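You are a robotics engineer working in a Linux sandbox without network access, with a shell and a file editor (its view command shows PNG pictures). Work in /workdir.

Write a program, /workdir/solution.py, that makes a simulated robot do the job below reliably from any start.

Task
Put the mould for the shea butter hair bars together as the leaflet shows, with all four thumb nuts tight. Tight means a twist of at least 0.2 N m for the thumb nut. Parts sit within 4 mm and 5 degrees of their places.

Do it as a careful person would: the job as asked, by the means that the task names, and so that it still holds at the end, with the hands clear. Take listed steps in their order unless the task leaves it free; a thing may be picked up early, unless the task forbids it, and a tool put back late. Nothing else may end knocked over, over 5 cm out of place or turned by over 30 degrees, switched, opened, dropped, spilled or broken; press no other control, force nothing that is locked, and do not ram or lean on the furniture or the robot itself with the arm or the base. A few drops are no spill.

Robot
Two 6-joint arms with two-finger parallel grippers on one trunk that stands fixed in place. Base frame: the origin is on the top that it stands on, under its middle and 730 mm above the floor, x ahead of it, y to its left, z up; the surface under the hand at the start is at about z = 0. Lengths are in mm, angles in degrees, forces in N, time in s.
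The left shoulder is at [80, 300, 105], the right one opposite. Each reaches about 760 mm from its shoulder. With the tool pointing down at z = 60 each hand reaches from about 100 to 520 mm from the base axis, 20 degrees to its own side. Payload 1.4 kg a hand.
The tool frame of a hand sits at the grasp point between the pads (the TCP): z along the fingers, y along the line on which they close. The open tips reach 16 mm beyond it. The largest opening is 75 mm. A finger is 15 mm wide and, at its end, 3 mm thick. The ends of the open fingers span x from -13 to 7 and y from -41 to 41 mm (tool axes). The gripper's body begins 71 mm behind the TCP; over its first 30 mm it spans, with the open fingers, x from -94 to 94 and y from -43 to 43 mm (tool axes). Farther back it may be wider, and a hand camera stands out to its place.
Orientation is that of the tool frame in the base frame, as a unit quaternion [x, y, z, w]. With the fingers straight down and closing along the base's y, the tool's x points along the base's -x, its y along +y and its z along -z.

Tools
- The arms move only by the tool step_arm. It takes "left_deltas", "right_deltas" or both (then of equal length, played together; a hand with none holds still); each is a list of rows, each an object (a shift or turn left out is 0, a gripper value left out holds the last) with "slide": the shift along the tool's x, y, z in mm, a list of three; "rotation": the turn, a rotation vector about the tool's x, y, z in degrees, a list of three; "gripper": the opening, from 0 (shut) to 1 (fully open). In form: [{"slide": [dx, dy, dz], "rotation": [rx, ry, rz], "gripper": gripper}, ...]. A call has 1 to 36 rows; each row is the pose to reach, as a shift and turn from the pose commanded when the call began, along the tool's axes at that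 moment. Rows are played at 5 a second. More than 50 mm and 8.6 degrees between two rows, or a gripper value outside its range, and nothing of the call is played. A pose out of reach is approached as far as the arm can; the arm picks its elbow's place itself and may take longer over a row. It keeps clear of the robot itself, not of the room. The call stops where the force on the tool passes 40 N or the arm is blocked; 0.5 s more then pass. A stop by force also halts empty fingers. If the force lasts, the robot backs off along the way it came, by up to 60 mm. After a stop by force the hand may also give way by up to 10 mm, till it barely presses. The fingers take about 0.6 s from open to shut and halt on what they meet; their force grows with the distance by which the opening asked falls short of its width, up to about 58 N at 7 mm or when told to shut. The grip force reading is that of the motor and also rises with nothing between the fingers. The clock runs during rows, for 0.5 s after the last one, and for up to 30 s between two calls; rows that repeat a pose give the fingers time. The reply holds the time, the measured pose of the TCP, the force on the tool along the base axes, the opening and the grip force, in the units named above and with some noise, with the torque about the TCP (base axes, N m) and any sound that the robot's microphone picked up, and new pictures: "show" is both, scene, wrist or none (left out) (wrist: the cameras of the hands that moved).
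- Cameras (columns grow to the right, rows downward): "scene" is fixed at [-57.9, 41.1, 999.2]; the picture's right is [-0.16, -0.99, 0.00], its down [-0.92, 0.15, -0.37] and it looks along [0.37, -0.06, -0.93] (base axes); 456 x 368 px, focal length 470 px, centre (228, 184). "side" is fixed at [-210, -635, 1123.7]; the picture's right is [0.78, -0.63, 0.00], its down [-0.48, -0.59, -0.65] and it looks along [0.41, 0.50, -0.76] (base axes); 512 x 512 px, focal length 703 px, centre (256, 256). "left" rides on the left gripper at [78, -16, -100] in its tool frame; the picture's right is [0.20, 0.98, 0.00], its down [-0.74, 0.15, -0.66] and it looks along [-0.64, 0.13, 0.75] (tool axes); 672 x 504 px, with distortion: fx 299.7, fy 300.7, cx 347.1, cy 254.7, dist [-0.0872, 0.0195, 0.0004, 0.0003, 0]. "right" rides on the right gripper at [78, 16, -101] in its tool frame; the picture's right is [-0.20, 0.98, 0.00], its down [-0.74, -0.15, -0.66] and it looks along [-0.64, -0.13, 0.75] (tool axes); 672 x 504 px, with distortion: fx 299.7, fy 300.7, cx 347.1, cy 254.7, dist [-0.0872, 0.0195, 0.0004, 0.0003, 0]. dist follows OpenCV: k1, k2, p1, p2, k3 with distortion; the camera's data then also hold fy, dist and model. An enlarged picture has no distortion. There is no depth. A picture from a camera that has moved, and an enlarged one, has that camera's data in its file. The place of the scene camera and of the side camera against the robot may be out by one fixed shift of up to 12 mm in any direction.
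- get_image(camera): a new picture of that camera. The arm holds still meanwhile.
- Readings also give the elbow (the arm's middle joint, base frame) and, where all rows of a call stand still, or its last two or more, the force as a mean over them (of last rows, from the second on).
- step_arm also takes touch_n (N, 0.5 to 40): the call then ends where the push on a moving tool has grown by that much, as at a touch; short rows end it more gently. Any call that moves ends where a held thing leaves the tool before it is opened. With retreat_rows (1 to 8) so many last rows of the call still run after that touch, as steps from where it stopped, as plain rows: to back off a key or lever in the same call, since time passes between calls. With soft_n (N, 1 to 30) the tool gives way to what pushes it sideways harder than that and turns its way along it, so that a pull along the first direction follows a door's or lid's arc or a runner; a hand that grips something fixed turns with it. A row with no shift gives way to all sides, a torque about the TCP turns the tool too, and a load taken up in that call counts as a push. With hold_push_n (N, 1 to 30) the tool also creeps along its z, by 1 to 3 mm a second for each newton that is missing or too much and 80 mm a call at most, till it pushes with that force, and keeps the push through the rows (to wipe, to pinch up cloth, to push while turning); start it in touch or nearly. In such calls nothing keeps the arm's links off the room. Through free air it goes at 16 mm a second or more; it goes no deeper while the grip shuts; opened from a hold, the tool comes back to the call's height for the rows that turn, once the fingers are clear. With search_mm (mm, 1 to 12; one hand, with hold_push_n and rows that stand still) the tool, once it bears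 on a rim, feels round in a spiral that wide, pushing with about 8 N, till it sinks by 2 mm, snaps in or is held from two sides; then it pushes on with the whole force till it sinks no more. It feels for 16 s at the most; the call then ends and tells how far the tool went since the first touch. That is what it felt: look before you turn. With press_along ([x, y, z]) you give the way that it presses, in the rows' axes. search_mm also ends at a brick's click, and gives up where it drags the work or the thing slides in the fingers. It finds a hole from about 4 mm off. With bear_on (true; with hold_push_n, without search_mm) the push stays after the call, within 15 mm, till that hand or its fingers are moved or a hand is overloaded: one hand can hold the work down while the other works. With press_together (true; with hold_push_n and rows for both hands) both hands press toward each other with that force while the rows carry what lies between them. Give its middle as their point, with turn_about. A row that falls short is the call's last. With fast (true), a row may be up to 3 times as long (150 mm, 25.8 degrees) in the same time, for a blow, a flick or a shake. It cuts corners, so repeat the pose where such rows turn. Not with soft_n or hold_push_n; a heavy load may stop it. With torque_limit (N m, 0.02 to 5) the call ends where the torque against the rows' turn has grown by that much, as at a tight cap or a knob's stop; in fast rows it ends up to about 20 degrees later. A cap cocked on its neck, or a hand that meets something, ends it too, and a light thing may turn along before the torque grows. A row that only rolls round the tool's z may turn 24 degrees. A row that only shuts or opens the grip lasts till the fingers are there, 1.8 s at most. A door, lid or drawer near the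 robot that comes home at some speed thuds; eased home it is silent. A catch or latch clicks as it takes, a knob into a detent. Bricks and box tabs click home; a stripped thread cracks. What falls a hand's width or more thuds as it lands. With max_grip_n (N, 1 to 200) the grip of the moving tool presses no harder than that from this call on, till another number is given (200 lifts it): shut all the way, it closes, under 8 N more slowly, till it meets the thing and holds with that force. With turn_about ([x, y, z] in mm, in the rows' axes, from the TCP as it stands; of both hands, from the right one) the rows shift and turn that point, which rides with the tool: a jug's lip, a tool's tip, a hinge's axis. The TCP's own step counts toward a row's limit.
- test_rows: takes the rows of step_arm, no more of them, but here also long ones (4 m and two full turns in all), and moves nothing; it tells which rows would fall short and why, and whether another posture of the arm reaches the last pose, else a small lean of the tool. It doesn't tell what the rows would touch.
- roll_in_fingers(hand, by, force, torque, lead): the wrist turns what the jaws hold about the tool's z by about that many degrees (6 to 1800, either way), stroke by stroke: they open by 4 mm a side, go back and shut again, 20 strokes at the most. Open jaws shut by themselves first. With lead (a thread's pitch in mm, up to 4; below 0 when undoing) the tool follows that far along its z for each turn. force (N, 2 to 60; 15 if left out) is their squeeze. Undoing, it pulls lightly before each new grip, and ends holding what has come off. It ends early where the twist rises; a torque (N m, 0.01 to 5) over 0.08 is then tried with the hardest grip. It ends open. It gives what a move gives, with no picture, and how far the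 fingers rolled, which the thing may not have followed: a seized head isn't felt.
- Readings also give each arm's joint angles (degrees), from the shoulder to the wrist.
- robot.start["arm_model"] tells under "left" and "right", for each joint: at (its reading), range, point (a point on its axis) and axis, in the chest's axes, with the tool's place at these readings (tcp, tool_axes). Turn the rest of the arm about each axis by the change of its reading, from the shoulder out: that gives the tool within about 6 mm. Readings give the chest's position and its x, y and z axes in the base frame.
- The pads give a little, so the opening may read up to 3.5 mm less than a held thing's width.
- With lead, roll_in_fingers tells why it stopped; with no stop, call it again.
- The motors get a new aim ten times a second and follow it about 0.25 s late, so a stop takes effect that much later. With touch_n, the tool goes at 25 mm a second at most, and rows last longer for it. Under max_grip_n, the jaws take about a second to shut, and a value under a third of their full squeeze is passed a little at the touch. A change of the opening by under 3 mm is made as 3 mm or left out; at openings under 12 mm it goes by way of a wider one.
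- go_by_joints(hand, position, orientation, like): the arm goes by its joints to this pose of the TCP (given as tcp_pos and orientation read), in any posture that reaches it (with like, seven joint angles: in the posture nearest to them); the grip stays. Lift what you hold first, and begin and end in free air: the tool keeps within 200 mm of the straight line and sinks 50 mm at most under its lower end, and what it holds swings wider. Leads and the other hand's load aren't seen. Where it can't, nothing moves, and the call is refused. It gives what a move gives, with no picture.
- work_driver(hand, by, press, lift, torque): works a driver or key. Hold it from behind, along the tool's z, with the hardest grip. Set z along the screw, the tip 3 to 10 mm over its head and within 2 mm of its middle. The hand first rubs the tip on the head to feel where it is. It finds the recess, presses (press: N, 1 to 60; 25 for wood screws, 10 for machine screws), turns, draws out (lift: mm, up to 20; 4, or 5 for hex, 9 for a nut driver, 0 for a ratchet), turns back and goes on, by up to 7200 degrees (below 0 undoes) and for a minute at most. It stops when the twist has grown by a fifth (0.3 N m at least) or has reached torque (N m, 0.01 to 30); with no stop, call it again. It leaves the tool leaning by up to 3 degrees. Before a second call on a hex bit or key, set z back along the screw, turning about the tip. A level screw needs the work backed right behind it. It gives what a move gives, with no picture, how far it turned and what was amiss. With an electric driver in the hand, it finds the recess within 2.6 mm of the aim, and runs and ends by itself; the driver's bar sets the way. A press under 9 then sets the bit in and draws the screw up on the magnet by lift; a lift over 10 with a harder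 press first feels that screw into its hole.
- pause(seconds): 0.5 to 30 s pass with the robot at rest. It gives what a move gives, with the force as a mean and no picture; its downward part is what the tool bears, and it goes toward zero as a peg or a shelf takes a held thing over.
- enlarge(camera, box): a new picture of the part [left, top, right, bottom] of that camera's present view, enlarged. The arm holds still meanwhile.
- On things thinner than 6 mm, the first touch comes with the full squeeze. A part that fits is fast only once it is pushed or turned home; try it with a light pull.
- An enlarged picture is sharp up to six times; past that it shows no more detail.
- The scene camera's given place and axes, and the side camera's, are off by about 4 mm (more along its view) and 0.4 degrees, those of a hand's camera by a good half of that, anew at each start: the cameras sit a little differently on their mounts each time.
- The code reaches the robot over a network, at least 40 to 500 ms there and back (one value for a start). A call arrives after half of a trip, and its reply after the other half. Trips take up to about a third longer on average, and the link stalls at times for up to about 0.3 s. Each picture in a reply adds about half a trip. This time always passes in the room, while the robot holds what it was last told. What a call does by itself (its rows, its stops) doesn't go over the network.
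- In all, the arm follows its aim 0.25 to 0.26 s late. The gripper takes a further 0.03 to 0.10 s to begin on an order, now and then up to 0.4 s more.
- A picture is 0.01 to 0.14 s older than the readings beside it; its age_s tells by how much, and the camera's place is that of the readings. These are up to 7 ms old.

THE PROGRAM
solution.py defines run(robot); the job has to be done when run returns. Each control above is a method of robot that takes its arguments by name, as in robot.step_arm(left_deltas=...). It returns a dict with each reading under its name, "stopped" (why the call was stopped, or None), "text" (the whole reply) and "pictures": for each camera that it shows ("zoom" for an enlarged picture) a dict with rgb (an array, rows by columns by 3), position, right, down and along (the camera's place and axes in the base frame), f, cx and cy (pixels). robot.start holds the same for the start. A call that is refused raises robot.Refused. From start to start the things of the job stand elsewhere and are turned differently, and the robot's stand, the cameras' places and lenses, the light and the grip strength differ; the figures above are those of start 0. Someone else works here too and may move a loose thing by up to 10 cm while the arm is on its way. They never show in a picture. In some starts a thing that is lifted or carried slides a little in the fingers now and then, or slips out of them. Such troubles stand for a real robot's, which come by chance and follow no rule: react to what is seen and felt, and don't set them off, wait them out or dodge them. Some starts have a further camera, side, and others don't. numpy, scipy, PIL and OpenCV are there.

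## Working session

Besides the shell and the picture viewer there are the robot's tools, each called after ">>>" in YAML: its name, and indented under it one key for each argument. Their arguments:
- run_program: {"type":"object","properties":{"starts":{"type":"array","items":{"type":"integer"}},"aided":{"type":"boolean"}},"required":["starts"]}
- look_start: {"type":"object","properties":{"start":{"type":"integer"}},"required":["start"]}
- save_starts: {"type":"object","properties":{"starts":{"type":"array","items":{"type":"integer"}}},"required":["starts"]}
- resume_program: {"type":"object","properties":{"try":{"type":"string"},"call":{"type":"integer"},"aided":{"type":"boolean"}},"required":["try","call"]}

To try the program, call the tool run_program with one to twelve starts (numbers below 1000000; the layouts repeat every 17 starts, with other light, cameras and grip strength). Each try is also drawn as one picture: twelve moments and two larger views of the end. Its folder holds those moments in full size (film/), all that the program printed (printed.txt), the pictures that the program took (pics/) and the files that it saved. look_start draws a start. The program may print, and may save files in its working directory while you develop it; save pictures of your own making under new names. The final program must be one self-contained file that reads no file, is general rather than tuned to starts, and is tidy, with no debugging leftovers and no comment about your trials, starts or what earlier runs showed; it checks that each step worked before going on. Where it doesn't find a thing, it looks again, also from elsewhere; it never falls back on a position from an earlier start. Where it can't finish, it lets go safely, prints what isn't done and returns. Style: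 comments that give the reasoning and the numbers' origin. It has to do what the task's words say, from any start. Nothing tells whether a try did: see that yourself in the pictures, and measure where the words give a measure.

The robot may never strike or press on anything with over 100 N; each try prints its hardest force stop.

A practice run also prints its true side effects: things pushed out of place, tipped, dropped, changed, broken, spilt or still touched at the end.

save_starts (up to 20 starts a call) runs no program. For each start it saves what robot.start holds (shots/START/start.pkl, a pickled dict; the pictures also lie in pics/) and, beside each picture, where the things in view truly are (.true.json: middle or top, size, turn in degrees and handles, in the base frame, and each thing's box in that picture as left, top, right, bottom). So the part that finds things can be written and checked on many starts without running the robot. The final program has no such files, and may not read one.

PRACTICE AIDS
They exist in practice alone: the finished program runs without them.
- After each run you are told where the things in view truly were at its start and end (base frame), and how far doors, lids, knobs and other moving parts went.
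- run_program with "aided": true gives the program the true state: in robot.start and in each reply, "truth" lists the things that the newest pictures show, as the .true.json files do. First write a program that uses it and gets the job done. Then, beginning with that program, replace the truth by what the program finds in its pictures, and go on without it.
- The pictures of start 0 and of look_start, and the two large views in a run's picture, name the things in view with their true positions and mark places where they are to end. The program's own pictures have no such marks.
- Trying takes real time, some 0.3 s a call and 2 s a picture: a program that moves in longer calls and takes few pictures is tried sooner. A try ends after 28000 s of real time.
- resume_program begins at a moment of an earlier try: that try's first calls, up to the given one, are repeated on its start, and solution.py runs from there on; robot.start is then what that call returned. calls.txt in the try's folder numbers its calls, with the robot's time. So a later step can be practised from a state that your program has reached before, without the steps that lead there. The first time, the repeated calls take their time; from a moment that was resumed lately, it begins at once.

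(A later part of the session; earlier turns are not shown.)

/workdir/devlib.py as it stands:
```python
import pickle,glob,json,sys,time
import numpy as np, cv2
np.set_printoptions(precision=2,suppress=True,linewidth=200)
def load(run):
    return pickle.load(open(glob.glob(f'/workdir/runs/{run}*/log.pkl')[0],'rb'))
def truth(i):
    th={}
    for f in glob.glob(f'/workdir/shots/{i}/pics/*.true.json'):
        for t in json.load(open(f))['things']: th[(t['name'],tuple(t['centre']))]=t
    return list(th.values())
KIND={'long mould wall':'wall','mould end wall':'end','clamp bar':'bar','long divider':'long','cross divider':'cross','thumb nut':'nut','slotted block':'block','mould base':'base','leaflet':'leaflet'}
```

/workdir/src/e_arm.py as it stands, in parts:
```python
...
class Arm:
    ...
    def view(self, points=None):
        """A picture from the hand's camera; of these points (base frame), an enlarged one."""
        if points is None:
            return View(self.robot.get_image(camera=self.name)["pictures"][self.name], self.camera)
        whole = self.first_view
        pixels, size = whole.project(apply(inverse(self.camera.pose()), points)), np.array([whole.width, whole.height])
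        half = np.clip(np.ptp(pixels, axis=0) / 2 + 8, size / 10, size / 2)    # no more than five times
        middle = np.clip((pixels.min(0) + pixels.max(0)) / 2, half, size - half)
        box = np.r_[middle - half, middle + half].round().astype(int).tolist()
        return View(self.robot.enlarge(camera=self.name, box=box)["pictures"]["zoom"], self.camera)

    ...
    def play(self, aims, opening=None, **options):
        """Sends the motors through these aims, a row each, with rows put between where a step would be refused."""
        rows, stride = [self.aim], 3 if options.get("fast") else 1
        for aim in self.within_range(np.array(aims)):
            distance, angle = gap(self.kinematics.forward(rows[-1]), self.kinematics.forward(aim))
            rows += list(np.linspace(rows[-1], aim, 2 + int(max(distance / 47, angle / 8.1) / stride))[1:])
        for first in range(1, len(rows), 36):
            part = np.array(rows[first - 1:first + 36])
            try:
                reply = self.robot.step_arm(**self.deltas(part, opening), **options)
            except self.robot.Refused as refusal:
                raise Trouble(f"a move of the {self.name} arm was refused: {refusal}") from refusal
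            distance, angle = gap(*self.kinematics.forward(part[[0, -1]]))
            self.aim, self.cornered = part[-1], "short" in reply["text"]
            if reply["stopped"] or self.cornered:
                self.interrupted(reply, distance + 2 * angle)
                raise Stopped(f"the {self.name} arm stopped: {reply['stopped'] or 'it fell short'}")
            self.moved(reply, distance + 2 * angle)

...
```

View /workdir/runs/026_start314/film.png

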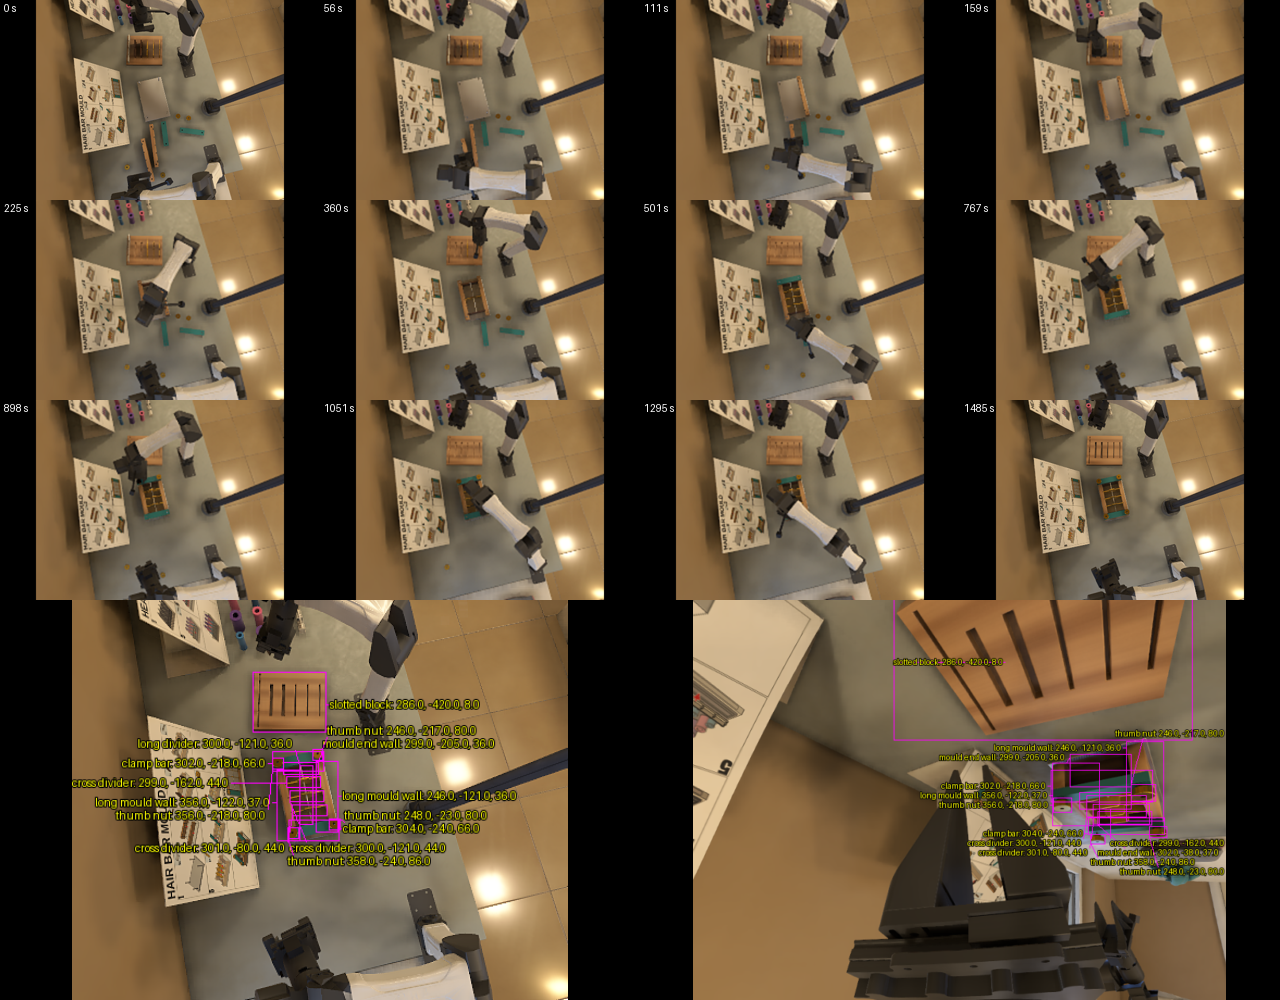

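```bash
cd /workdir; cat t19.py | head -70; cat build.sh final.sh; cat src/g_plan.py
```

```text
import sys
src=open('t17.py').read().replace("out.append('!!!%s: %s'%(kind,e));","out.append('!!!%s: %s'%(kind,e)); DBGWAY(e);")
def DBGWAY(e):
    import traceback
    tb=e.__traceback__
    print([f.name for f in traceback.extract_tb(tb)])
    while tb.tb_next: tb=tb.tb_next
    v=tb.tb_frame.f_locals
    if 'ends' in v:
        R=v['self']; print('ends',v['ends'],'clear',np.array(R.clearance(v['ends'],v['opening'])),'wanted',v['wanted'],R.arm.tool_at(v['ends'])[:,:3,3], 'other',[a.tool.pose()[:3,3] for a in R.arm.world.arms if a is not R.arm])
        for vias in v['ways'][:5]:
            path=np.array([v['ends'][0],*vias,v['ends'][1]]); s=np.vstack([np.linspace(a,b,2+int(np.abs(b-a).max()/2)) for a,b in zip(path,path[1:])]); c=np.array(R.clearance(s,v['opening'])); print(c.min(1),c.argmin(1),len(s))
exec(src)
#!/bin/bash
# usage: build.sh file...   (dev build)
cd /workdir; cat src/a_*.py dev_head.py src/[b-z]_*.py "$@" > solution.py; python3 -m py_compile solution.py && echo built $(wc -l < solution.py)
#!/bin/bash
cd /workdir; (cat head.txt; cat src/[a-z]_*.py | grep -v '# DBG$') > ${1:-solution.py}; python3 -m py_compile ${1:-solution.py} && echo final $(wc -l < ${1:-solution.py}); python3 names.py ${1:-solution.py}; grep -n "DBG\|TRACE\|DEV\|traceback" ${1:-solution.py}


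# ----------------------------------------------------------------------------------------------
# Planning: how a hand can take a part, and by which way it goes.
# ----------------------------------------------------------------------------------------------
CARRY_HEIGHT = 108.0    # 20 mm above a nut that stands on its stud
CARRY_MARGIN = 18.0     # the arm cuts corners by about that much
# An easel at the back of the bench: its board at the height for carrying, and its top, with some room to spare.
EASEL_FRONT, EASEL_TOP = 440.0, 280.0
# Where the fingertips go on a part: along it, and above its underside. On a cross divider they stay on the tab,
# above the long divider, or beside the tab, in the cell between that divider and the wall.
FINGER_PLACES = {"wall": [(x, 25) for x in (0, 20, -20, 45, -45)], "end": [(x, 29) for x in (0, 16, -16)],
                 "long": [(x, 28) for x in (20, -20)], "cross": [(0, 47), (24, 32), (-24, 32)],
                 "bar": [(x, 3) for x in (0, 18, -18, 36, -36)], "nut": [(0, 3)]}
# A part that lies on its side is taken across its height, clear of its grooves, slots and tab; a nut across its disc.
LYING_PLACES = {"wall": [(x, 5) for x in (20, -20, 62, -62)], "end": [(x, 1.5) for x in (26, -26)],
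                "long": [(x, 1.5) for x in (20, -20, 62, -62)], "cross": [(x, 1.5) for x in (33, -33)],
                "bar": [(x, 10) for x in (18, -18, 36, -36)], "nut": [(0, 3)]}
LOW_LEANS = -40, 30    # how far a hand can lean, to its camera's side and to the other, with its fingertips at the table
PAD_X = -2.0    # the middle of a finger's width, 7 mm up from its tip


def from_top(grasp):
    """Whether a hand with this grasp can stand a part up: whether it has to be let go no more than 35 degrees askew."""
    middle = math.radians(np.mean(LOW_LEANS))
    return grasp[2, :3] @ (math.sin(middle), 0, -math.cos(middle)) > math.cos(math.radians(np.ptp(LOW_LEANS) / 2 + 35))


class Grasps:
    """The tool's poses in the frame of a part that has rolled by so much about its length: from above and across
    it, either way round, upright or leaning along it."""

    def __init__(self, kind, roll):
        shape, rest, rows = SHAPES[kind], at_rest(kind, roll), []
        bulk = np.vstack([FINGER_BALLS[:2], BODY_BALLS, CAMERA_BALL])
        lying, high = roll % 180 != 0, np.abs(rest[2, :3]) @ shape.size
        self.upright, self.flat = roll == 0, high < 10    # the fingertips have to touch down beside a flat part
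        self.up, self.width = rest[2, :3], NUT[0] if kind == "nut" else 2 * np.abs(rest[1, :3]) @ shape.room[0][1]
        # The grasps on a nut whose hub is up lie square to those from its top, so that two hands have room on it.
        yaws = (0, 180) if kind != "nut" else (90, 270) if lying else np.arange(0, 360, 20) + roll / 2
        leans = range(-20, 21, 10) if self.flat else range(-50, 41, 10)
        for yaw, lean, (along, height) in itertools.product(yaws, leans, (LYING_PLACES if lying else FINGER_PLACES)[kind]):
            G = flat_pose(0, 0, 0, yaw) @ pose(turn=(0, 180 - lean, 0))
            *tips, pad = apply(G, [(x, 0, FINGER_TIP) for x in (*FINGER[0, 1:3], PAD_X)])
            G = inverse(rest) @ shifted(G, (along - pad[0], -pad[1], height - min(tip[2] for tip in tips)))
            outside = np.maximum(np.abs(apply(G, BODY_BALLS[:, :3]) - shape.middle) - shape.size / 2, 0)
            if min((np.linalg.norm(outside, axis=1) - BODY_BALLS[:, 3]).min(), (apply(rest @ G, bulk[:, :3])[:, 2] - bulk[:, 3]).min()) < 8:
                continue    # the gripper's body would meet the part or the table
            if kind == "nut" and roll == 180 and apply(G, (PAD_X, 0, FINGER_TIP))[2] < HUB + 4:
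                continue    # the pads would have less than 4 mm of the disc
            # A positive lean brings the hand's camera down, from where it judges distances less well.
            cost = (lean / (8 if self.flat else 18 if lean > 0 else 30)) ** 2 + (7 * along / shape.size[0]) ** 2
            rows.append((G, cost, high - height + 8, kind != "nut" or not lean))
        # rise: up to where the tips are 8 mm over the part. final: a nut has to be held straight to be turned.
        self.poses, self.costs, self.rises, self.final = [np.array(column) for column in zip(*rows)]


ALL_GRASPS = {kind: [Grasps(kind, roll) for roll in (0, 90, 180, 270)] for kind in FINGER_PLACES}
GRASPS = {kind: by_roll[0] for kind, by_roll in ALL_GRASPS.items()}


def grasps_for(part):
    """The grasps on that side of a part which is up; on its top as long as it leans by less than 53 degrees."""
    return max(ALL_GRASPS[part.kind], key=lambda grasps: part.pose()[2, :3] @ grasps.up + 0.2 * grasps.upright)


STAND_OFF = 110.0    # at a hand-over, the hands come and go straight for so far
SPARE = 16.0         # and open by so much more than the part is wide
HAND_GAP = 3.0       # the least room between them; on a nut there is no more than 5


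def room_for_two(held, opening, grasps):
    """For each grasp on a part that has this pose in the other hand, how near the hands come to each other
    while the one comes and shuts and the other opens and goes."""
    def swept(width):
        hands = [np.vstack([hand_balls(wide), CAMERA_BALL]) for wide in (width, width + SPARE)]
        return np.vstack([hands[0]] + [hands[1] - (0, 0, back, 0) for back in (0, 20, 50)]).astype(np.float32)

    givers, takers = swept(opening), swept(grasps.width)
    return np.array([(cdist(apply(held @ G, takers[:, :3]), givers[:, :3]) - takers[:, 3:] - givers[:, 3]).min()
                     for G in grasps.poses])


def cheapest(costs, most):
    """The indices of the least of these costs that are finite."""
    return np.transpose(np.unravel_index(np.argsort(costs, None), costs.shape))[:min(most, np.isfinite(costs).sum())]


def hull_points(shape):
    """Points at most 20 mm apart on and in the boxes that a thing takes up."""
    return np.vstack([middle + np.array(list(itertools.product(*[np.linspace(-h, h, 2 + int(h / 10)) for h in half])))
                      for middle, half in shape.room])


class Room:
    """All that one arm has to keep clear of, as boxes. For planning, the other arm is taken to be at its post."""

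    def __init__(self, arm, without=(), loaded=True, planning=False):
        self.arm, world = arm, arm.world
        boxes = [(pose((0, 0, 500)), (28, 28, 500))]    # the camera's pole
        for other in world.arms:
            boxes.append((pose((*other.kinematics.base, 0)), (36, 100, 8)))    # the plate that it stands on
            if other is not arm and other not in without:
                q = other.post if planning else other.q
                links = other.balls(q, 0)[0][-LINK_BALLS::2]
                boxes += [(pose(centre), (48, 48, 48)) for centre in [(*other.kinematics.base, 60), *links]]
                boxes.append((other.tool_at(q) @ pose((0, 0, -70)), (105, 90, 95)))    # its hand
        boxes += [(thing.pose() @ pose(middle), half) for thing in world.present()
                  if thing not in without and thing is not arm.held for middle, half in thing.shape.room]
        backs = inverse(np.array([T for T, _ in boxes])).astype(np.float32)
        self.turns, self.shifts = backs[:, :3, :3].reshape(-1, 3).T, backs[:, :3, 3].ravel()
        self.halves = np.array([half for _, half in boxes], np.float32).ravel()
        self.load = np.zeros((0, 4))
        if arm.held and loaded:
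            points = apply(arm.held.local, hull_points(arm.held.shape))
            self.load = np.c_[points, np.zeros(len(points))]

    def distances(self, points):
        """From each point to the nearest box."""
        squares = []
        for some in np.array_split(points.reshape(-1, 3).astype(np.float32), points.size // 3000 + 1):
            outside = np.maximum(np.abs(some @ self.turns + self.shifts) - self.halves, 0) ** 2
            squares.append((outside[:, 0::3] + outside[:, 1::3] + outside[:, 2::3]).min(1))
        return np.sqrt(np.concatenate(squares)).reshape(points.shape[:-1])

    def clearance(self, q, opening):
        """For each posture, three gaps: from the arm with its load to the boxes, from the hand with its load to
        the arm's own foot, shoulder and upper arm, and down to the table."""
        centres, radii = self.arm.balls(q, opening, self.load)
        hand, points = centres[..., :-LINK_BALLS, None, :], self.arm.chain(q)[1]
        foot, shoulder, elbow = points[..., 0, :], points[..., 1, :], points[..., 2, :]
        own = np.stack([foot - 30 * UP, foot] + [shoulder + share * (elbow - shoulder) for share in (0, 0.15, 0.3)], -2)
        # The radii are those within which the robot refuses to move its hand, as test_rows tells them.
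        own = np.linalg.norm(hand - own[..., None, :, :], axis=-1) - (52, 52, 53, 34, 30)
        return ((self.distances(centres) - radii).min(-1), (own.min(-1) - radii[:-LINK_BALLS]).min(-1),
                (centres[..., 2] - radii).min(-1))

    def trespass(self, q, opening):
        """How deep each posture reaches into the back of the bench to either side of all known things. An easel may
        stand there, of which the cameras show too little to find it."""
        centres, radii = self.arm.balls(q, opening, self.load)
        x, y, z = np.moveaxis(centres, -1, 0)
        span = [0, *(y for thing in self.arm.world.present() for y in apply(thing.pose(), thing.shape.corners)[:, 1])]
        beside = np.maximum(min(span) - y, y - max(span)) - 60
        return np.maximum(np.min([x - EASEL_FRONT, EASEL_TOP - z, beside], 0) + radii, 0).max(-1)

    def strain(self, q, opening):
        """What each posture costs: nothing well inside the joints' ranges and far from all things, infinity at them."""
        leeway = self.arm.leeway(q)
        costs, fit = np.full(leeway.shape, np.inf), leeway > 2
        if fit.any():
            things, own, height = self.clearance(q[fit], opening)
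            sums = 6 * ramp(leeway[fit], 9, 2) ** 2 + 6 * ramp(things, 10, 0) ** 2 + 12 * ramp(own, 20, -25) ** 2
            costs[fit] = np.where((things > 0.5) & (own > -25) & (height > 0.5), sums, np.inf)
        return costs

    def costs(self, width, tools, rise):
        """What each of these tool poses on a part so wide costs, if the hand has to stay straight for rise mm above it."""
        postures = self.arm.posture(np.array([tools, shifted(tools, np.multiply.outer(rise, UP))]))
        postures[:, self.arm.leeway(postures).min(0) <= 2] = np.nan
        reach = np.linalg.norm(tools[..., :2, 3] - self.arm.kinematics.base, axis=-1)    # friction shows more far out
        return self.strain(postures, width + 6).max(0) + (reach / 400) ** 4

    def column(self, T, opening):
        """Postures above a tool pose, 15 mm apart, up to the height for carrying. They go straight up as far as may
        be: higher up the wrist cannot keep the tool upright, and beside the shoulder the hand has to move outward."""
        arm, postures = self.arm, []
        leans, outs = np.array(list(itertools.product((0, 2, 4, 7, 11), (0, 6, 14, 24, -6, -14)))).T
        while len(postures) < 16:
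            outward = unit((T[:3, 3] - (*arm.kinematics.base, 0)) * (1, 1, 0))
            options = np.array([pose(T[:3, 3] + 15 * UP + out * outward, lean * cross(outward, UP)) @ shifted(T, -T[:3, 3])
                                for lean, out in zip(leans, outs)])
            q = arm.posture(options)
            things, own, height = np.nan_to_num(self.clearance(q, opening))
            costs = (np.maximum(4 - arm.leeway(q), 0) ** 2 + np.maximum(12 - own, 0) / 4 + 2 * np.maximum(3 - things, 0)
                     + leans / 8 + np.abs(outs) / 8 * (1 if postures else 4))
            best = np.argmin(costs)
            if arm.leeway(q[best]) < 0:
                break
            T = options[best]
            postures.append(q[best])
            if height[best] > CARRY_HEIGHT:
                break
        if not postures:
            raise Trouble(f"the {arm.name} arm has no room to rise there")
        return postures

    def way(self, goal, opening):
        """Postures that lead from where the arm is to the goal: straight by the joints, or else with the base's turn
        made first or last, or with the hand drawn in. If none of these is free, the best one is bent until it is."""
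        arm, ends = self.arm, np.array([self.arm.q, goal])
        wanted = np.minimum(CARRY_MARGIN, np.min(self.clearance(ends, opening), 1) - 1)
        granted = self.trespass(ends, opening).max() + 5

        def lack(vias):
            path = np.array([ends[0], *vias, goal])
            samples = np.vstack([np.linspace(a, b, 2 + int(np.abs(b - a).max() / 2)) for a, b in zip(path, path[1:])])
            doubtful = 10 * math.tanh((self.trespass(samples, opening).max() - granted) / 50)    # never bars a way
            return max(doubtful, *(wanted - np.min(self.clearance(samples, opening), 1)))

        ways = [[], [np.r_[goal[0], arm.q[1:]]], [np.r_[arm.q[0], goal[1:]]]]
        for place in ((240, 190), (300, 250), (220, 270)):
            first, last = [np.r_[arm.drawn_in(q[0] * arm.kinematics.signs[0], *place)[:5], q[5]] for q in ends]
            ways += [[(first + last) / 2], [first], [last], [first, last]]
        best, least = None, np.inf
        for attempt in range(len(ways) + 200):
            if attempt < len(ways):
                vias = ways[attempt]
            else:
                vias = np.array([best[0], best[-1]]) if len(best) else np.linspace(*ends, 4)[1:3]
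                vias = arm.within_range(vias + arm.world.random.normal(size=(2, 6)) * arm.world.random.uniform(2, 14))
            lacking = lack(vias)
            if lacking < least:
                best, least = vias, lacking
            if least <= 0:
                break
        if least > 12:
            raise Trouble(f"the {arm.name} arm has no free way")
        return [*best, goal]

    def opening_for(self, width, T):
        """An opening that leaves the fingers as much room toward the part as toward its neighbours, 3 to 9 mm a side."""
        narrow = width + 6
        fingers = hand_balls(narrow)[:2 * len(FINGER_BALLS)]
        gap_then = (self.distances(apply(T, fingers[:, :3])) - fingers[:, 3]).min()
        return max(14.0, narrow + float(np.clip(gap_then - 3, 0, 12)))
```

```bash
cd /workdir; cat src/h_survey.py
```

```text
# ----------------------------------------------------------------------------------------------
# The bench: the things on it, and looking for them.
# ----------------------------------------------------------------------------------------------
TABLE = (-120, -800), (760, 950)                  # the corners of all that the arms could reach
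BACK = (380, -800), (760, 950)                    # an easel cannot stand nearer, among the arms and the work
IN_RACK = [0.8, 0.4, 0.2, 1.2, 0.2, 0.4]          # a part's play in its slot
# Bearing and radius of the hands while the fixed cameras look. Behind the robot they hide least; what they do
# hide shows in one of the other stances.
STANCES = [(140, 400), (95, 240), (30, 200)]
# Points that span the room over the base in which the parts go in.
WORK_ROOM = np.array(list(itertools.product((-120, 0, 120), (-75, 0, 75), (0, 130))))


class Bench:
    def __init__(self, robot):
        self.robot, self.world = robot, World()
        self.arms = [Arm(robot, self.world, name) for name in ("left", "right")]
        self.cameras = {name: Frame(self.world, None, camera_pose(picture), [8, 8, 10, 0.45, 0.45, 0.45])
                        for name, picture in robot.start["pictures"].items() if name in ("scene", "side")}
        self.leaflets = [Thing(self.world, "leaflet") for _ in range(2)]    # another job's leaflet stands beside ours
        self.block, self.base = Thing(self.world, "block"), Thing(self.world, "base")
        self.parts = [Thing(self.world, kind) for kind, _ in RACK]
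        for part, (_, slot) in zip(self.parts, RACK):
            part.put(self.block, slot, IN_RACK)
        self.parts += [Thing(self.world, kind) for kind in ["wall"] * 2 + ["bar"] * 2 + ["nut"] * 4]
        self.overview, self.first_room, self.watched = None, None, None
        self.lost = {}     # the last pose of each part that has fallen or been moved, until it is found again
        self.empty = []    # points round which a hand's camera has looked for it in vain

    def riders(self, thing):
        return [part for part in self.parts if part.parent is thing]

    def free_places(self, kind):
        taken_places = [part.local[:2, 3] for part in self.riders(self.base) if part.kind == kind]
        return [P for P in STEPS[kind] if all(np.linalg.norm(P[:2, 3] - there) > 15 for there in taken_places)]

    def missing(self):
        return [t for t in [self.block, self.base] + self.parts if not t.known and t.parent is None]

    def rise(self, arm):
        """Lifts a hand, with what it holds, to the height for carrying."""
        arm.regain()
        room = Room(arm)
        if room.clearance(arm.q, arm.opening)[2] < CARRY_HEIGHT - 12:
            arm.go(room.column(arm.tool.pose(), arm.opening))

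    def travel(self, arm, goal, opening=None):
        self.rise(arm)
        arm.go(Room(arm).way(goal, max(arm.opening, opening or 0)), opening=opening)

    def other(self, arm):
        return self.arms[arm is self.arms[0]]

    def withdraw(self, arm, goal):
        """Sends an arm to wait in this posture, with its fingers nearly shut. Returns whether it had to move."""
        away = np.abs(goal - arm.q).max() > 8
        if away:
            self.travel(arm, goal, 14)
        return away

    def lookout(self, arm):
        """A posture from which a hand's camera overlooks the mould while the other arm works there. The working
        hand's own camera sees too little of the base, past the part that it holds, to judge how far off it is."""
        room, middle, lens = Room(arm, planning=True), self.base.middle(), arm.first_view

        def costs(q):
            cameras, balls = arm.tool_at(q) @ arm.camera.local, arm.balls(q, 0)[0]
            seen = apply(inverse(cameras), apply(self.base.pose(), WORK_ROOM))
            # The shut fingers stand in the picture like a roof, with its ridge 60 px above the middle.
            across, down = np.moveaxis(lens.project(seen) - lens.centre, -1, 0)
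            unseen = np.max([abs(across) - 295, abs(down) - 225, np.minimum(down + 75, 175) - abs(across)], (0, 2))
            rays, links = middle - cameras[:, :3, 3], balls[:, -LINK_BALLS:] - cameras[:, None, :3, 3]
            far = np.linalg.norm(rays, axis=1)
            in_sight = np.einsum("nij,nj->ni", links, rays / far[:, None]) > 0.85 * np.linalg.norm(links, axis=2)
            things, own, height = room.clearance(q, 0)
            to_mould, to_other = [np.linalg.norm(balls[..., :2] - point, axis=2).min(1)
                                  for point in (middle[:2], self.other(arm).kinematics.base)]
            faults = (np.maximum(unseen, 0) / 60 + in_sight.any(1) + ramp(things, 70, 0) * 3 + ramp(own, 30, 0)
                      + ramp(height, 150, 0) * 6 + ramp(arm.leeway(q), 8, 0) + ramp(to_mould, 300, 0) ** 2 * 6
                      + ramp(to_other, 570, 300) ** 2 * 3 + ramp(-rays[:, 2] / far, 0.45, 0) ** 2 * 4)
            return 10 * faults + (far / 500) ** 2 + (((q - arm.aside(30)) / 200) ** 2).sum(1)

        tries, spread = arm.aside(30)[None], np.array([45, 20, 20, 30, 40, 70])
        for count in (1500, 1500, 1000, 600, 400):
            tries = np.repeat(tries, count // len(tries), 0)
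            tries = arm.within_range(tries + spread * self.world.random.normal(size=tries.shape))
            tries, spread = tries[np.argsort(costs(tries))[:20]], spread / 2
        return tries[0]

    def choose_posts(self):
        """Chooses where each arm waits, anew if the mould has been moved."""
        if self.watched is None or max(gap(self.watched, self.base.pose())) > 25:
            self.watched = self.base.pose()
            for arm in self.arms:
                arm.post = self.lookout(arm)

    def park(self):
        """The first move, made before anything is known: up and inward, which is away from all that stands here."""
        for arm in self.arms:
            arm.regain()
            arm.go([np.r_[arm.drawn_in(arm.q[0] * arm.kinematics.signs[0])[:5], arm.q[5]], arm.aside(STANCES[0][0])])

    def find_missing(self, view, low, high):
        for thing in self.missing():
            if thing in self.lost:
                self.find_lost(view, thing, low, high)
            else:
                find(self.world, view, thing, self.riders(thing), low, high)
        TRACE("view", self, view, "find")  # DBG

    def survey(self):
        """Looks for all that is not known: with the fixed cameras first, then with each hand's all round its arm."""
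        for stance in STANCES:
            for arm in self.arms:
                self.withdraw(arm, arm.aside(*stance))
            for name, camera in self.cameras.items():
                view = whole_view(self.robot, name, camera)
                if self.overview is None:
                    self.overview = view
                    for leaflet in self.leaflets:
                        find(self.world, view, leaflet, [], *BACK, LEAFLET_SLOPE)
                else:
                    measure(self.world, view, self.world.present())
                self.find_missing(view, *TABLE)
                self.first_room = self.first_room or Room(self.arms[0])    # the things that the overview shows
                if not self.missing():
                    return
        for arm, other in (self.arms, self.arms[::-1]):
            self.withdraw(other, other.aside())
            for bearing in math.copysign(1, arm.kinematics.base[1]) * np.arange(-60, 101, 40):
                turned = flat_pose(*arm.kinematics.base, 0, bearing)
                self.travel(arm, arm.posture(turned @ pose((210, 0, 160), (0, 178, 0))))
                view, middle = self.look(arm), apply(turned, (320, 0, 0))[:2]
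                self.find_missing(view, middle - 240, middle + 240)
                if not self.missing():
                    return
        raise Hopeless("not found: " + ", ".join(NAMES[t.kind] for t in self.missing()))

    def look_at_load(self, arm, view):
        """If what a hand holds has slid in the fingers, takes that in."""
        world, part = self.world, arm.held
        saved, before = world.save(), part.local
        part.loosen([6, 0, 6, 0, 6, 0], parents_axes=True)
        measure(world, view, [part])
        distance, angle = gap(before, part.local)
        TRACE("say", f"in hand {distance:.1f} mm {angle:.1f} deg, match {part.match:.2f}")  # DBG
        if not part.agrees() or (distance < 2 and angle < (5 if part.kind == "nut" else 2)):    # within the noise
            world.restore(saved)
        part.loosen([0.3, 0.02, 0.3, 0.02, 0.3, 0.02], parents_axes=True)

    def look(self, arm):
        """Measures all that a hand's camera shows."""
        view = arm.view()
        if arm.held:
            self.look_at_load(arm, view)
        measure(self.world, view, [t for t in self.world.present() if t.kind != "leaflet"])
        TRACE("view", self, view, arm.name)  # DBG
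        return view

    def sight(self, arm, thing, surely_in_view=True):
        """Measures a thing with a hand's camera. If it does not show there or close by, it has to be looked for;
        the base or the block within the 100 mm that someone may have moved it, and half its length."""
        view = self.look(arm)
        if most_agree(thing.family()) or not (surely_in_view or thing.in_view()):
            return
        loose = thing.parent or thing
        loose.shove(8, 5)
        measure(self.world, view, loose.family())
        TRACE("view", self, view, "again")  # DBG
        if most_agree(thing.family()):
            return
        if loose in self.parts or most_agree(loose.family()):
            self.lose(thing)
            raise Trouble(f"the {NAMES[thing.kind]} is not where it was")
        middle = loose.middle()[:2]
        find(self.world, view, loose, self.riders(loose), middle - 150, middle + 150)
        TRACE("view", self, view, "refind")  # DBG
        raise Trouble(f"the {NAMES[loose.kind]} is not where it was")

    def check(self, arm, part):
        """Measures the mould and a part on or over it with the cameras of both hands. Returns whether one picture
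        shows both where they are thought to be: only that proves how they stand to each other."""
        watcher, mould = self.other(arm), [t for t in self.base.family() if t is not part]
        own = arm.view()
        if arm.held:
            self.look_at_load(arm, own)
        watched = watcher.view(apply(self.base.pose(), WORK_ROOM))
        watcher.tool.loosen([2, 2, 2, 0.4, 0.4, 0.4])
        saved = self.world.save()
        for doubt in (0, 1):
            arm.tool.loosen(doubt * np.array([8, 8, 8, 1.5, 1.5, 1.5]))
            self.base.shove(4 * doubt, 2 * doubt)
            seen = []
            for view in (watched, own):
                measure(self.world, view, mould + [part])
                TRACE("view", self, view, "own" if view is own else "watch")  # DBG
                seen.append((most_agree(mould), part.agrees()))
            if (True, True) in seen:
                return True
            self.world.restore(saved)
        if not seen[0][0]:
            self.sight(watcher, self.base)
        return False

    def lose(self, part):
        """Gives up what was known of a part's place, so that it is looked for."""
        part.put(None, part.pose())
        part.known, self.lost[part] = False, part.pose()

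    def level_under(self, point):
        return max([0] + [bed.shape.size[2] for bed in (self.block, self.base)
                          if (np.abs(apply(inverse(bed.pose()), point)[:2]) < bed.shape.size[:2] / 2).all()])

    def find_lost(self, view, part, low, high):
        """Searches a picture for a part that may have fallen: in the block's slots, in its places on the base,
        and standing, leaning or lying on the table or on either of those two, which are about 15 mm high."""
        kind, swept, known, part.known = part.kind, [], part.known, False
        for level, roll in itertools.product((0, 15), (0, 45, 90)):
            for score, T in sweep(self.world, view, kind, shifted(at_rest(kind, roll), level * UP), low, high):
                under = self.level_under(apply(T, part.shape.middle))
                if abs(under - level) < 3:
                    swept.append((score, shifted(T, (under - apply(T, part.shape.corners)[:, 2].min()) * UP)))
        slots = [slot for other, slot in RACK if part.shape.size[1] < SHAPES[other].size[1] + 1]
        homes = [self.block.pose() @ slot for slot in slots] + [self.base.pose() @ P for P in self.free_places(kind)]
        beneath = [self.block, self.base] + [t for t in self.riders(self.base) if t.kind != kind]

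        def possible(T):
            return ((T[:2, 3] > low).all() and (T[:2, 3] < high).all() and not taken(self.world, view, T, part.shape, beneath)
                    and all(np.linalg.norm(T[:2, 3] - point[:2]) > 60 for point in self.empty))

        guesses = [T for _, T in sorted(swept, key=lambda guess: -guess[0]) if possible(T)][:8] + list(filter(possible, homes))
        part.known = known
        return choose(self.world, view, part, [P for T in guesses for P in look_alikes(part, T, self.lost[part][:3, 0])])

    def vantage(self, point, face, sides):
        """An arm and a posture for a steep view of a point of the table: from none of these sides, and not edge-on
        to a face with this normal."""
        # The first of these has the point in the middle of the picture and clear of the fingers.
        offsets, options = [(50, 0, -150), (50, 100, -170), (50, -100, -170), (150, 0, -170), (60, 0, -240)], []
        for arm, offset in itertools.product(self.arms, offsets):
            tools = shifted(GRASPS["nut"].poses, point) @ pose(offset)
            q, room = arm.posture(tools), Room(arm, planning=True)
            rays = (tools @ arm.camera.local)[:, :3, 3] - point
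            rays /= np.linalg.norm(rays, axis=1)[:, None]
            costs = (room.strain(q, FULLY_OPEN) + 6 * ramp(rays[:, 2], 0.9, 0.6) + 5 * ramp(np.abs(rays @ face), 0.35, 0.1)
                     + sum(8 * ramp(rays @ side, 0.7, 1) for side in sides) + 3 * (offset != offsets[0])
                     + room.trespass(q, FULLY_OPEN) / 10)
            options += [(costs[i] + CARRY_HEIGHT - min(CARRY_HEIGHT, room.clearance(q[i], FULLY_OPEN)[2]), arm, q[i], rays[i])
                        for i, in cheapest(costs, 30)]
        if not options:
            raise Hopeless("a part has gone out of reach")
        return min(options, key=lambda option: option[0])[1:]

    def close_in(self, part):
        """Looks round where a lost part is thought to be, until views from two sides agree on how it lies."""
        T, sides, blank = part.pose(), [], 0
        while len(sides) < 6 and blank < 3:
            point = apply(T, part.shape.middle) * (1, 1, 0)
            arm, q, side = self.vantage(point, UP if part.kind == "nut" else T[:3, 1], sides)
            sides.append(side)
            self.withdraw(self.other(arm), self.other(arm).post)
            self.travel(arm, q, FULLY_OPEN)
            view = self.look(arm)
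            if part.known and not part.in_view():
                continue
            kept = self.find_lost(view, part, point[:2] - 170, point[:2] + 170)
            if part.known:
                TRACE("view", self, view, "find")  # DBG
                view = arm.view(apply(part.pose(), hull_points(part.shape)))
                kept &= choose(self.world, view, part, look_alikes(part, part.pose(), self.lost[part][:3, 0]))
                TRACE("view", self, view, "find")  # DBG
            TRACE("say", f"close in {part.kind} known {part.known} kept {kept} at {part.middle()} up {part.pose()[:3, 2].round(2).tolist()} y {part.pose()[:3, 1].round(2).tolist()}")  # DBG
            if kept:
                return True
            T, blank = (part.pose(), blank) if part.known else (T, blank + 1)
        self.empty.append(point)
        part.known = False
        return False

    def hunt(self, part):
        """Finds a lost part: round where it was last, or else all over the bench."""
        if not self.empty and self.close_in(part):
            return
        self.survey()
        if not self.close_in(part):
            raise Trouble(f"what looked like the {NAMES[part.kind]} from afar is not it")
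```

View /workdir/runs/026_start314/pics/859_left.png

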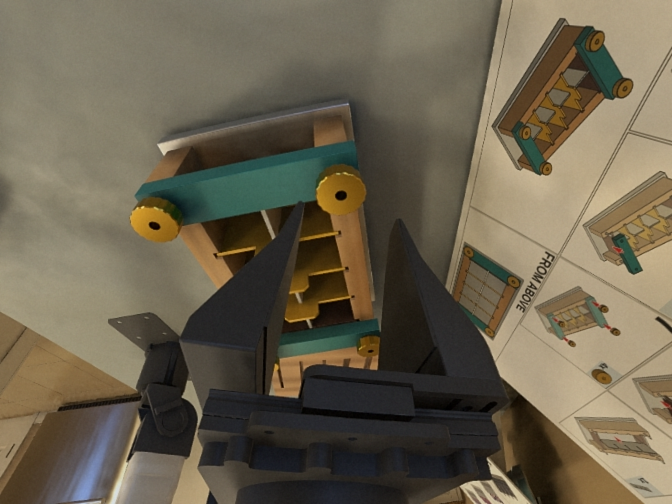

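View /workdir/runs/026_start332/film.png

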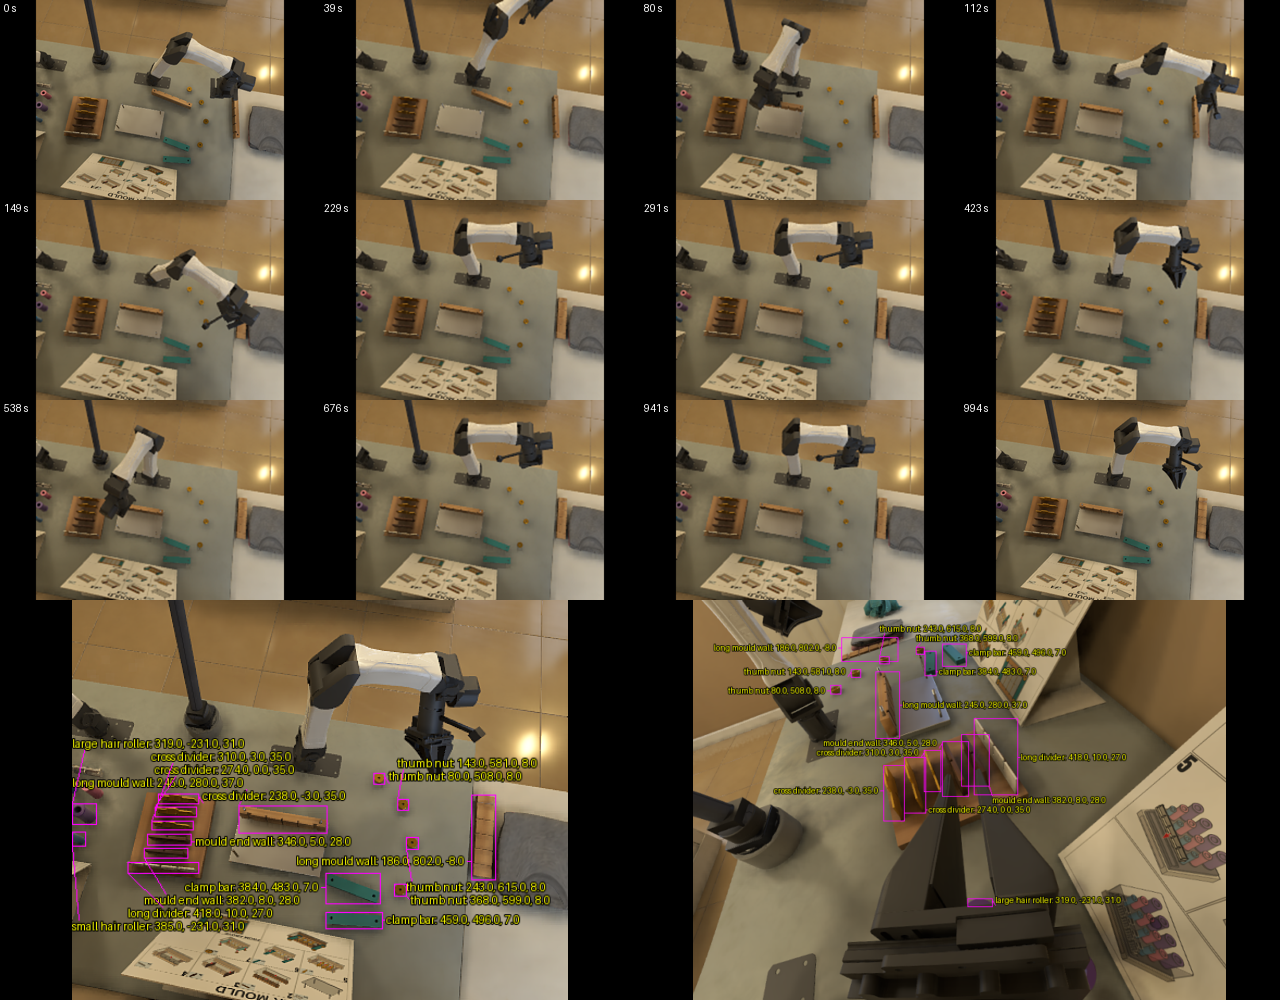

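```bash
cd /workdir; grep -n -B14 -A4 go_by_joints runs/026_start314/calls.txt | cut -d: -f2- | awk '{printf "%s | ", $0} END{print ""}' | sed 's/step_arm/S/g; s/get_image/I/g; s/enlarge/E/g; s/ s / /g' | fold -w 220; ls runs/026_start314/pics | grep png | awk -F_ '$1>690' | tr '\n' ' '; sed -n 1,60p t17.py
```

```text
1 1.1 go_by_joints | 2-2 8.9 S | 3 9.7 go_by_joints | 4-4 16.2 S | 5-5 19.2 S | 6-6 22.4 S | 7-7 22.4 E | -- | 398-398 694.9 S | 399-399 695.0 I | 400-400 695.1 E | 401-401 698.4 S | 402-402 702.6 S | 403-403 705.6 S | 4
04-404 707.0 S | 405-405 712.4 S | 406-406 712.5 I | 407-407 712.6 E | 408-408 715.5 S | 409-409 718.9 S | 410-410 721.4 S | 411-411 722.8 S | 412 723.6 go_by_joints | 413-413 728.6 S | 414-414 728.6 I | 415-415 728.7 E 
| 416-416 730.9 S | -- | 501-501 916.1 S | 502-502 921.5 S | 503-503 921.5 I | 504-504 921.7 E | 505-505 925.0 S | 506-506 928.8 S | 507-507 931.7 S | 508-508 933.1 S | 509-509 938.5 S | 510-510 938.6 I | 511-511 938.7 E
 | 512-512 942.2 S | 513-513 946.4 S | 514-514 947.8 S | 515 948.6 go_by_joints | 516-516 952.2 S | 517-517 952.3 I | 518-518 952.4 E | 519-519 954.8 S | -- | 621-621 1167.2 S | 622-622 1167.3 I | 623-623 1167.4 E | 624-
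624 1170.4 S | 625-625 1175.0 S | 626-626 1179.9 S | 627-627 1181.3 S | 628-628 1186.5 S | 629-629 1186.6 I | 630-630 1186.7 E | 631-631 1189.8 S | 632-632 1194.4 S | 633-633 1196.4 S | 634-634 1197.8 S | 635 1198.6 go_b
y_joints | 636-636 1203.0 S | 637-637 1203.0 I | 638-638 1203.3 E | 639-639 1205.5 S | -- | 644-644 1211.5 S | 645-645 1212.9 S | 646-646 1215.7 S | 647-647 1215.8 I | 648-648 1215.9 E | 649-649 1216.8 I | 650-650 1221.1
 S | 651-651 1221.2 I | 652-652 1225.1 S | 653-653 1225.2 I | 654-654 1227.7 S | 655-655 1227.7 I | 656-656 1229.4 S | 657-657 1231.9 S | 658 1232.7 go_by_joints | 659-659 1232.8 I | 660-660 1234.5 S | 661-661 1238.2 S |
 662-662 1246.0 S | -- | 684-684 1288.3 E | 685-685 1291.0 S | 686-686 1291.1 I | 687-687 1291.3 E | 688-688 1295.1 S | 689-689 1295.1 I | 690-690 1295.4 E | 691-691 1299.1 S | 692-692 1299.2 I | 693-693 1299.4 E | 694-6
94 1302.7 S | 695-695 1302.8 I | 696-696 1303.0 E | 697-697 1307.3 S | 698 1308.1 go_by_joints | 699-699 1308.2 I | 700-700 1310.4 S | 701-701 1312.4 S | 702-702 1318.3 S | -- | 721-721 1369.3 S | 722-722 1372.5 S | 723-
723 1372.5 I | 724-724 1372.8 E | 725-725 1375.5 S | 726-726 1375.5 I | 727-727 1375.7 E | 728-728 1379.4 S | 729-729 1379.5 I | 730-730 1379.7 E | 731-731 1383.1 S | 732-732 1383.2 I | 733-733 1383.4 E | 734-734 1387.4 
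S | 735 1388.1 go_by_joints | 736-736 1388.2 I | 737-737 1390.5 S | 738-738 1392.4 S | 739-739 1397.2 S | 
693_left.png 694_zoom.png 703_left.png 704_zoom.png 705_right.png 707_left.png 709_left.png 711_left.png 716_left.png 721_left.png 722_zoom.png 724_left.png 725_zoom.png 726_right.png 728_left.png 730_left.png 732_left.png 737_left.png 738_zoom.png 740_left.png 741_zoom.png 743_left.png 744_zoom.png 747_left.png 748_zoom.png 750_left.png 751_zoom.png 753_left.png 754_zoom.png 757_left.png 763_right.png 764_zoom.png 768_left.png 769_zoom.png 770_right.png 772_left.png 774_left.png 776_left.png 782_left.png 783_zoom.png 785_left.png 786_zoom.png 788_left.png 789_zoom.png 791_left.png 792_zoom.png 795_left.png 799_left.png 800_zoom.png 803_right.png 804_zoom.png 807_left.png 808_zoom.png 810_left.png 811_zoom.png 814_left.png 815_zoom.png 818_left.png 819_zoom.png 823_left.png 824_zoom.png 827_left.png 828_zoom.png 831_left.png 832_zoom.png 835_left.png 836_zoom.png 839_left.png 840_zoom.png 843_left.png 844_zoom.png 847_left.png 848_zoom.png 851_left.png 852_zoom.png 855_left.png 856_zoom.png 859_left.png 860_zoom.png # offline planning check: moves are teleports. usage: t17.py seed layouts...
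from devlib import *
import resource
exec(open('solution.py').read())
L=pickle.load(open('layouts.pkl','rb'))
class Fake:
    class Refused(Exception): pass
    def __init__(s,i): s.start=pickle.load(open(f'shots/{i}/start.pkl','rb'))
def tele(arm,q): arm.q=np.array(q); arm.links=arm.chain(arm.q)
def go(self,postures,step=0,opening=None,free=True):
    for q in postures: assert self.leeway(q)>-15,('leeway',self.leeway(q))
    tele(self,postures[-1]); self.opening=self.opening if opening is None else opening
Arm.go=go; Arm.allowed=lambda *a:True; Arm.regain=lambda s:None
seed=int(sys.argv[1]); rng=np.random.default_rng(seed)
def build(i):
    j=Job(Fake(i)); lay=L[i]
    for a in j.arms: tele(a,a.aside(140,400)); a.opening=14
    for l,T in zip(j.leaflets,[T for T in lay['leaflets'] if T[0,3]>300]): l.lie(T,1,1)
    j.base.lie(lay['base'],1,1); j.block.lie(lay['block'],1,1)
    for p in j.riders(j.block): p.known=True
    for k,T in lay['parts']: [p for p in j.parts if p.kind==k and not p.known][0].lie(T,1,1)
    if seed:
        for t in [j.block]+[p for p in j.parts if p.parent is None]:
            old=t.local
            for _ in range(30):
                t.local=shifted(old,np.r_[rng.uniform(-70,70,2),0])@flat_pose(0,0,0,rng.normal()*20)
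                m=t.middle()[:2]; r=min(np.linalg.norm(m-a.kinematics.base) for a in j.arms)
                if (t is j.block or 100<r<560) and Room(j.arms[0],t.family()).distances(apply(t.local,hull_points(t.shape))).min()>20: break
            else: t.local=old
    st=j.robot.start; v=View(st['pictures']['scene'],j.cameras['scene']); v.rgb[:]=100; v.smooth[:]=100; j.overview=v; j.first_room=Room(j.arms[0])
    return j
for i in map(int,sys.argv[2:]):
    j=build(i); t0=time.time(); out=[]; j.choose_posts()
    for kind in STEPS:
        n=0
        while j.free_places(kind) and n<12:
            n+=1; LOG.clear()
            try:
                part,arm,g,place,spot=j.plan([p for p in j.parts if p.kind==kind and p.parent is not j.base]); G=GRASPS[kind].poses[g]; cost=[x for x in LOG if x[0]=='say'][-1][1].split()[4]
                j.withdraw(j.other(arm),j.other(arm).post); T=part.pose()@G; op=Room(arm,[part]).opening_for(part.shape.size[1],T)
                j.travel(arm,Room(arm).column(shifted(T,GRASPS[kind].rises[g]*UP),op)[-1],op); tele(arm,arm.posture(shifted(T,16*UP))); arm.opening=part.shape.size[1]
                part.put(arm.tool,inverse(G),np.ones(6)); arm.held=part
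                lean=-round(math.degrees(math.asin(G[2,0]))); arc=''
                if spot is None:
                    opts=turned(kind,place)
                    if kind=='nut':
                        opts=j.arc(arm,part,shifted(place,(STUD_TOP-place[2,3])*UP),inverse(part.local))[0][:1]; opts[:,2,3]=place[2,3]
                    P=opts[j.bring(arm,j.base.pose()@opts,ENTRY[kind]-place[2,3]+HOVER)]
                    part.put(j.base,P,np.ones(6)); arm.held=None
                    if kind=='nut': arc='(%d)'%(2*len(j.arc(arm,part,part.local,NUT_GRASP)[0]))
                    tele(arm,arm.posture(part.pose()@G)); arm.opening=Room(arm,[part]).opening_for(part.shape.size[1],arm.tool.pose())
                else: j.bring(arm,[spot],20); part.lie(spot,1,1)
                arm.held=None
                out.append('%s%s%s:%s%s%s'%(kind[0],arm.name[0].upper(),'>' if spot is not None else '',cost,'/%d'%lean if lean else '',arc))
            except Trouble as e:
                out.append('!!!%s: %s'%(kind,e)); 
                for a in j.arms: a.held=None
                for p,P in zip([p for p in j.parts if p.kind==kind and p.parent is not j.base],j.free_places(kind)): p.put(j.base,P,np.ones(6))
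    print(i,'%.0fs %dMB'%(time.time()-t0,resource.getrusage(0).ru_maxrss/1024),' '.join(out),flush=True)
```

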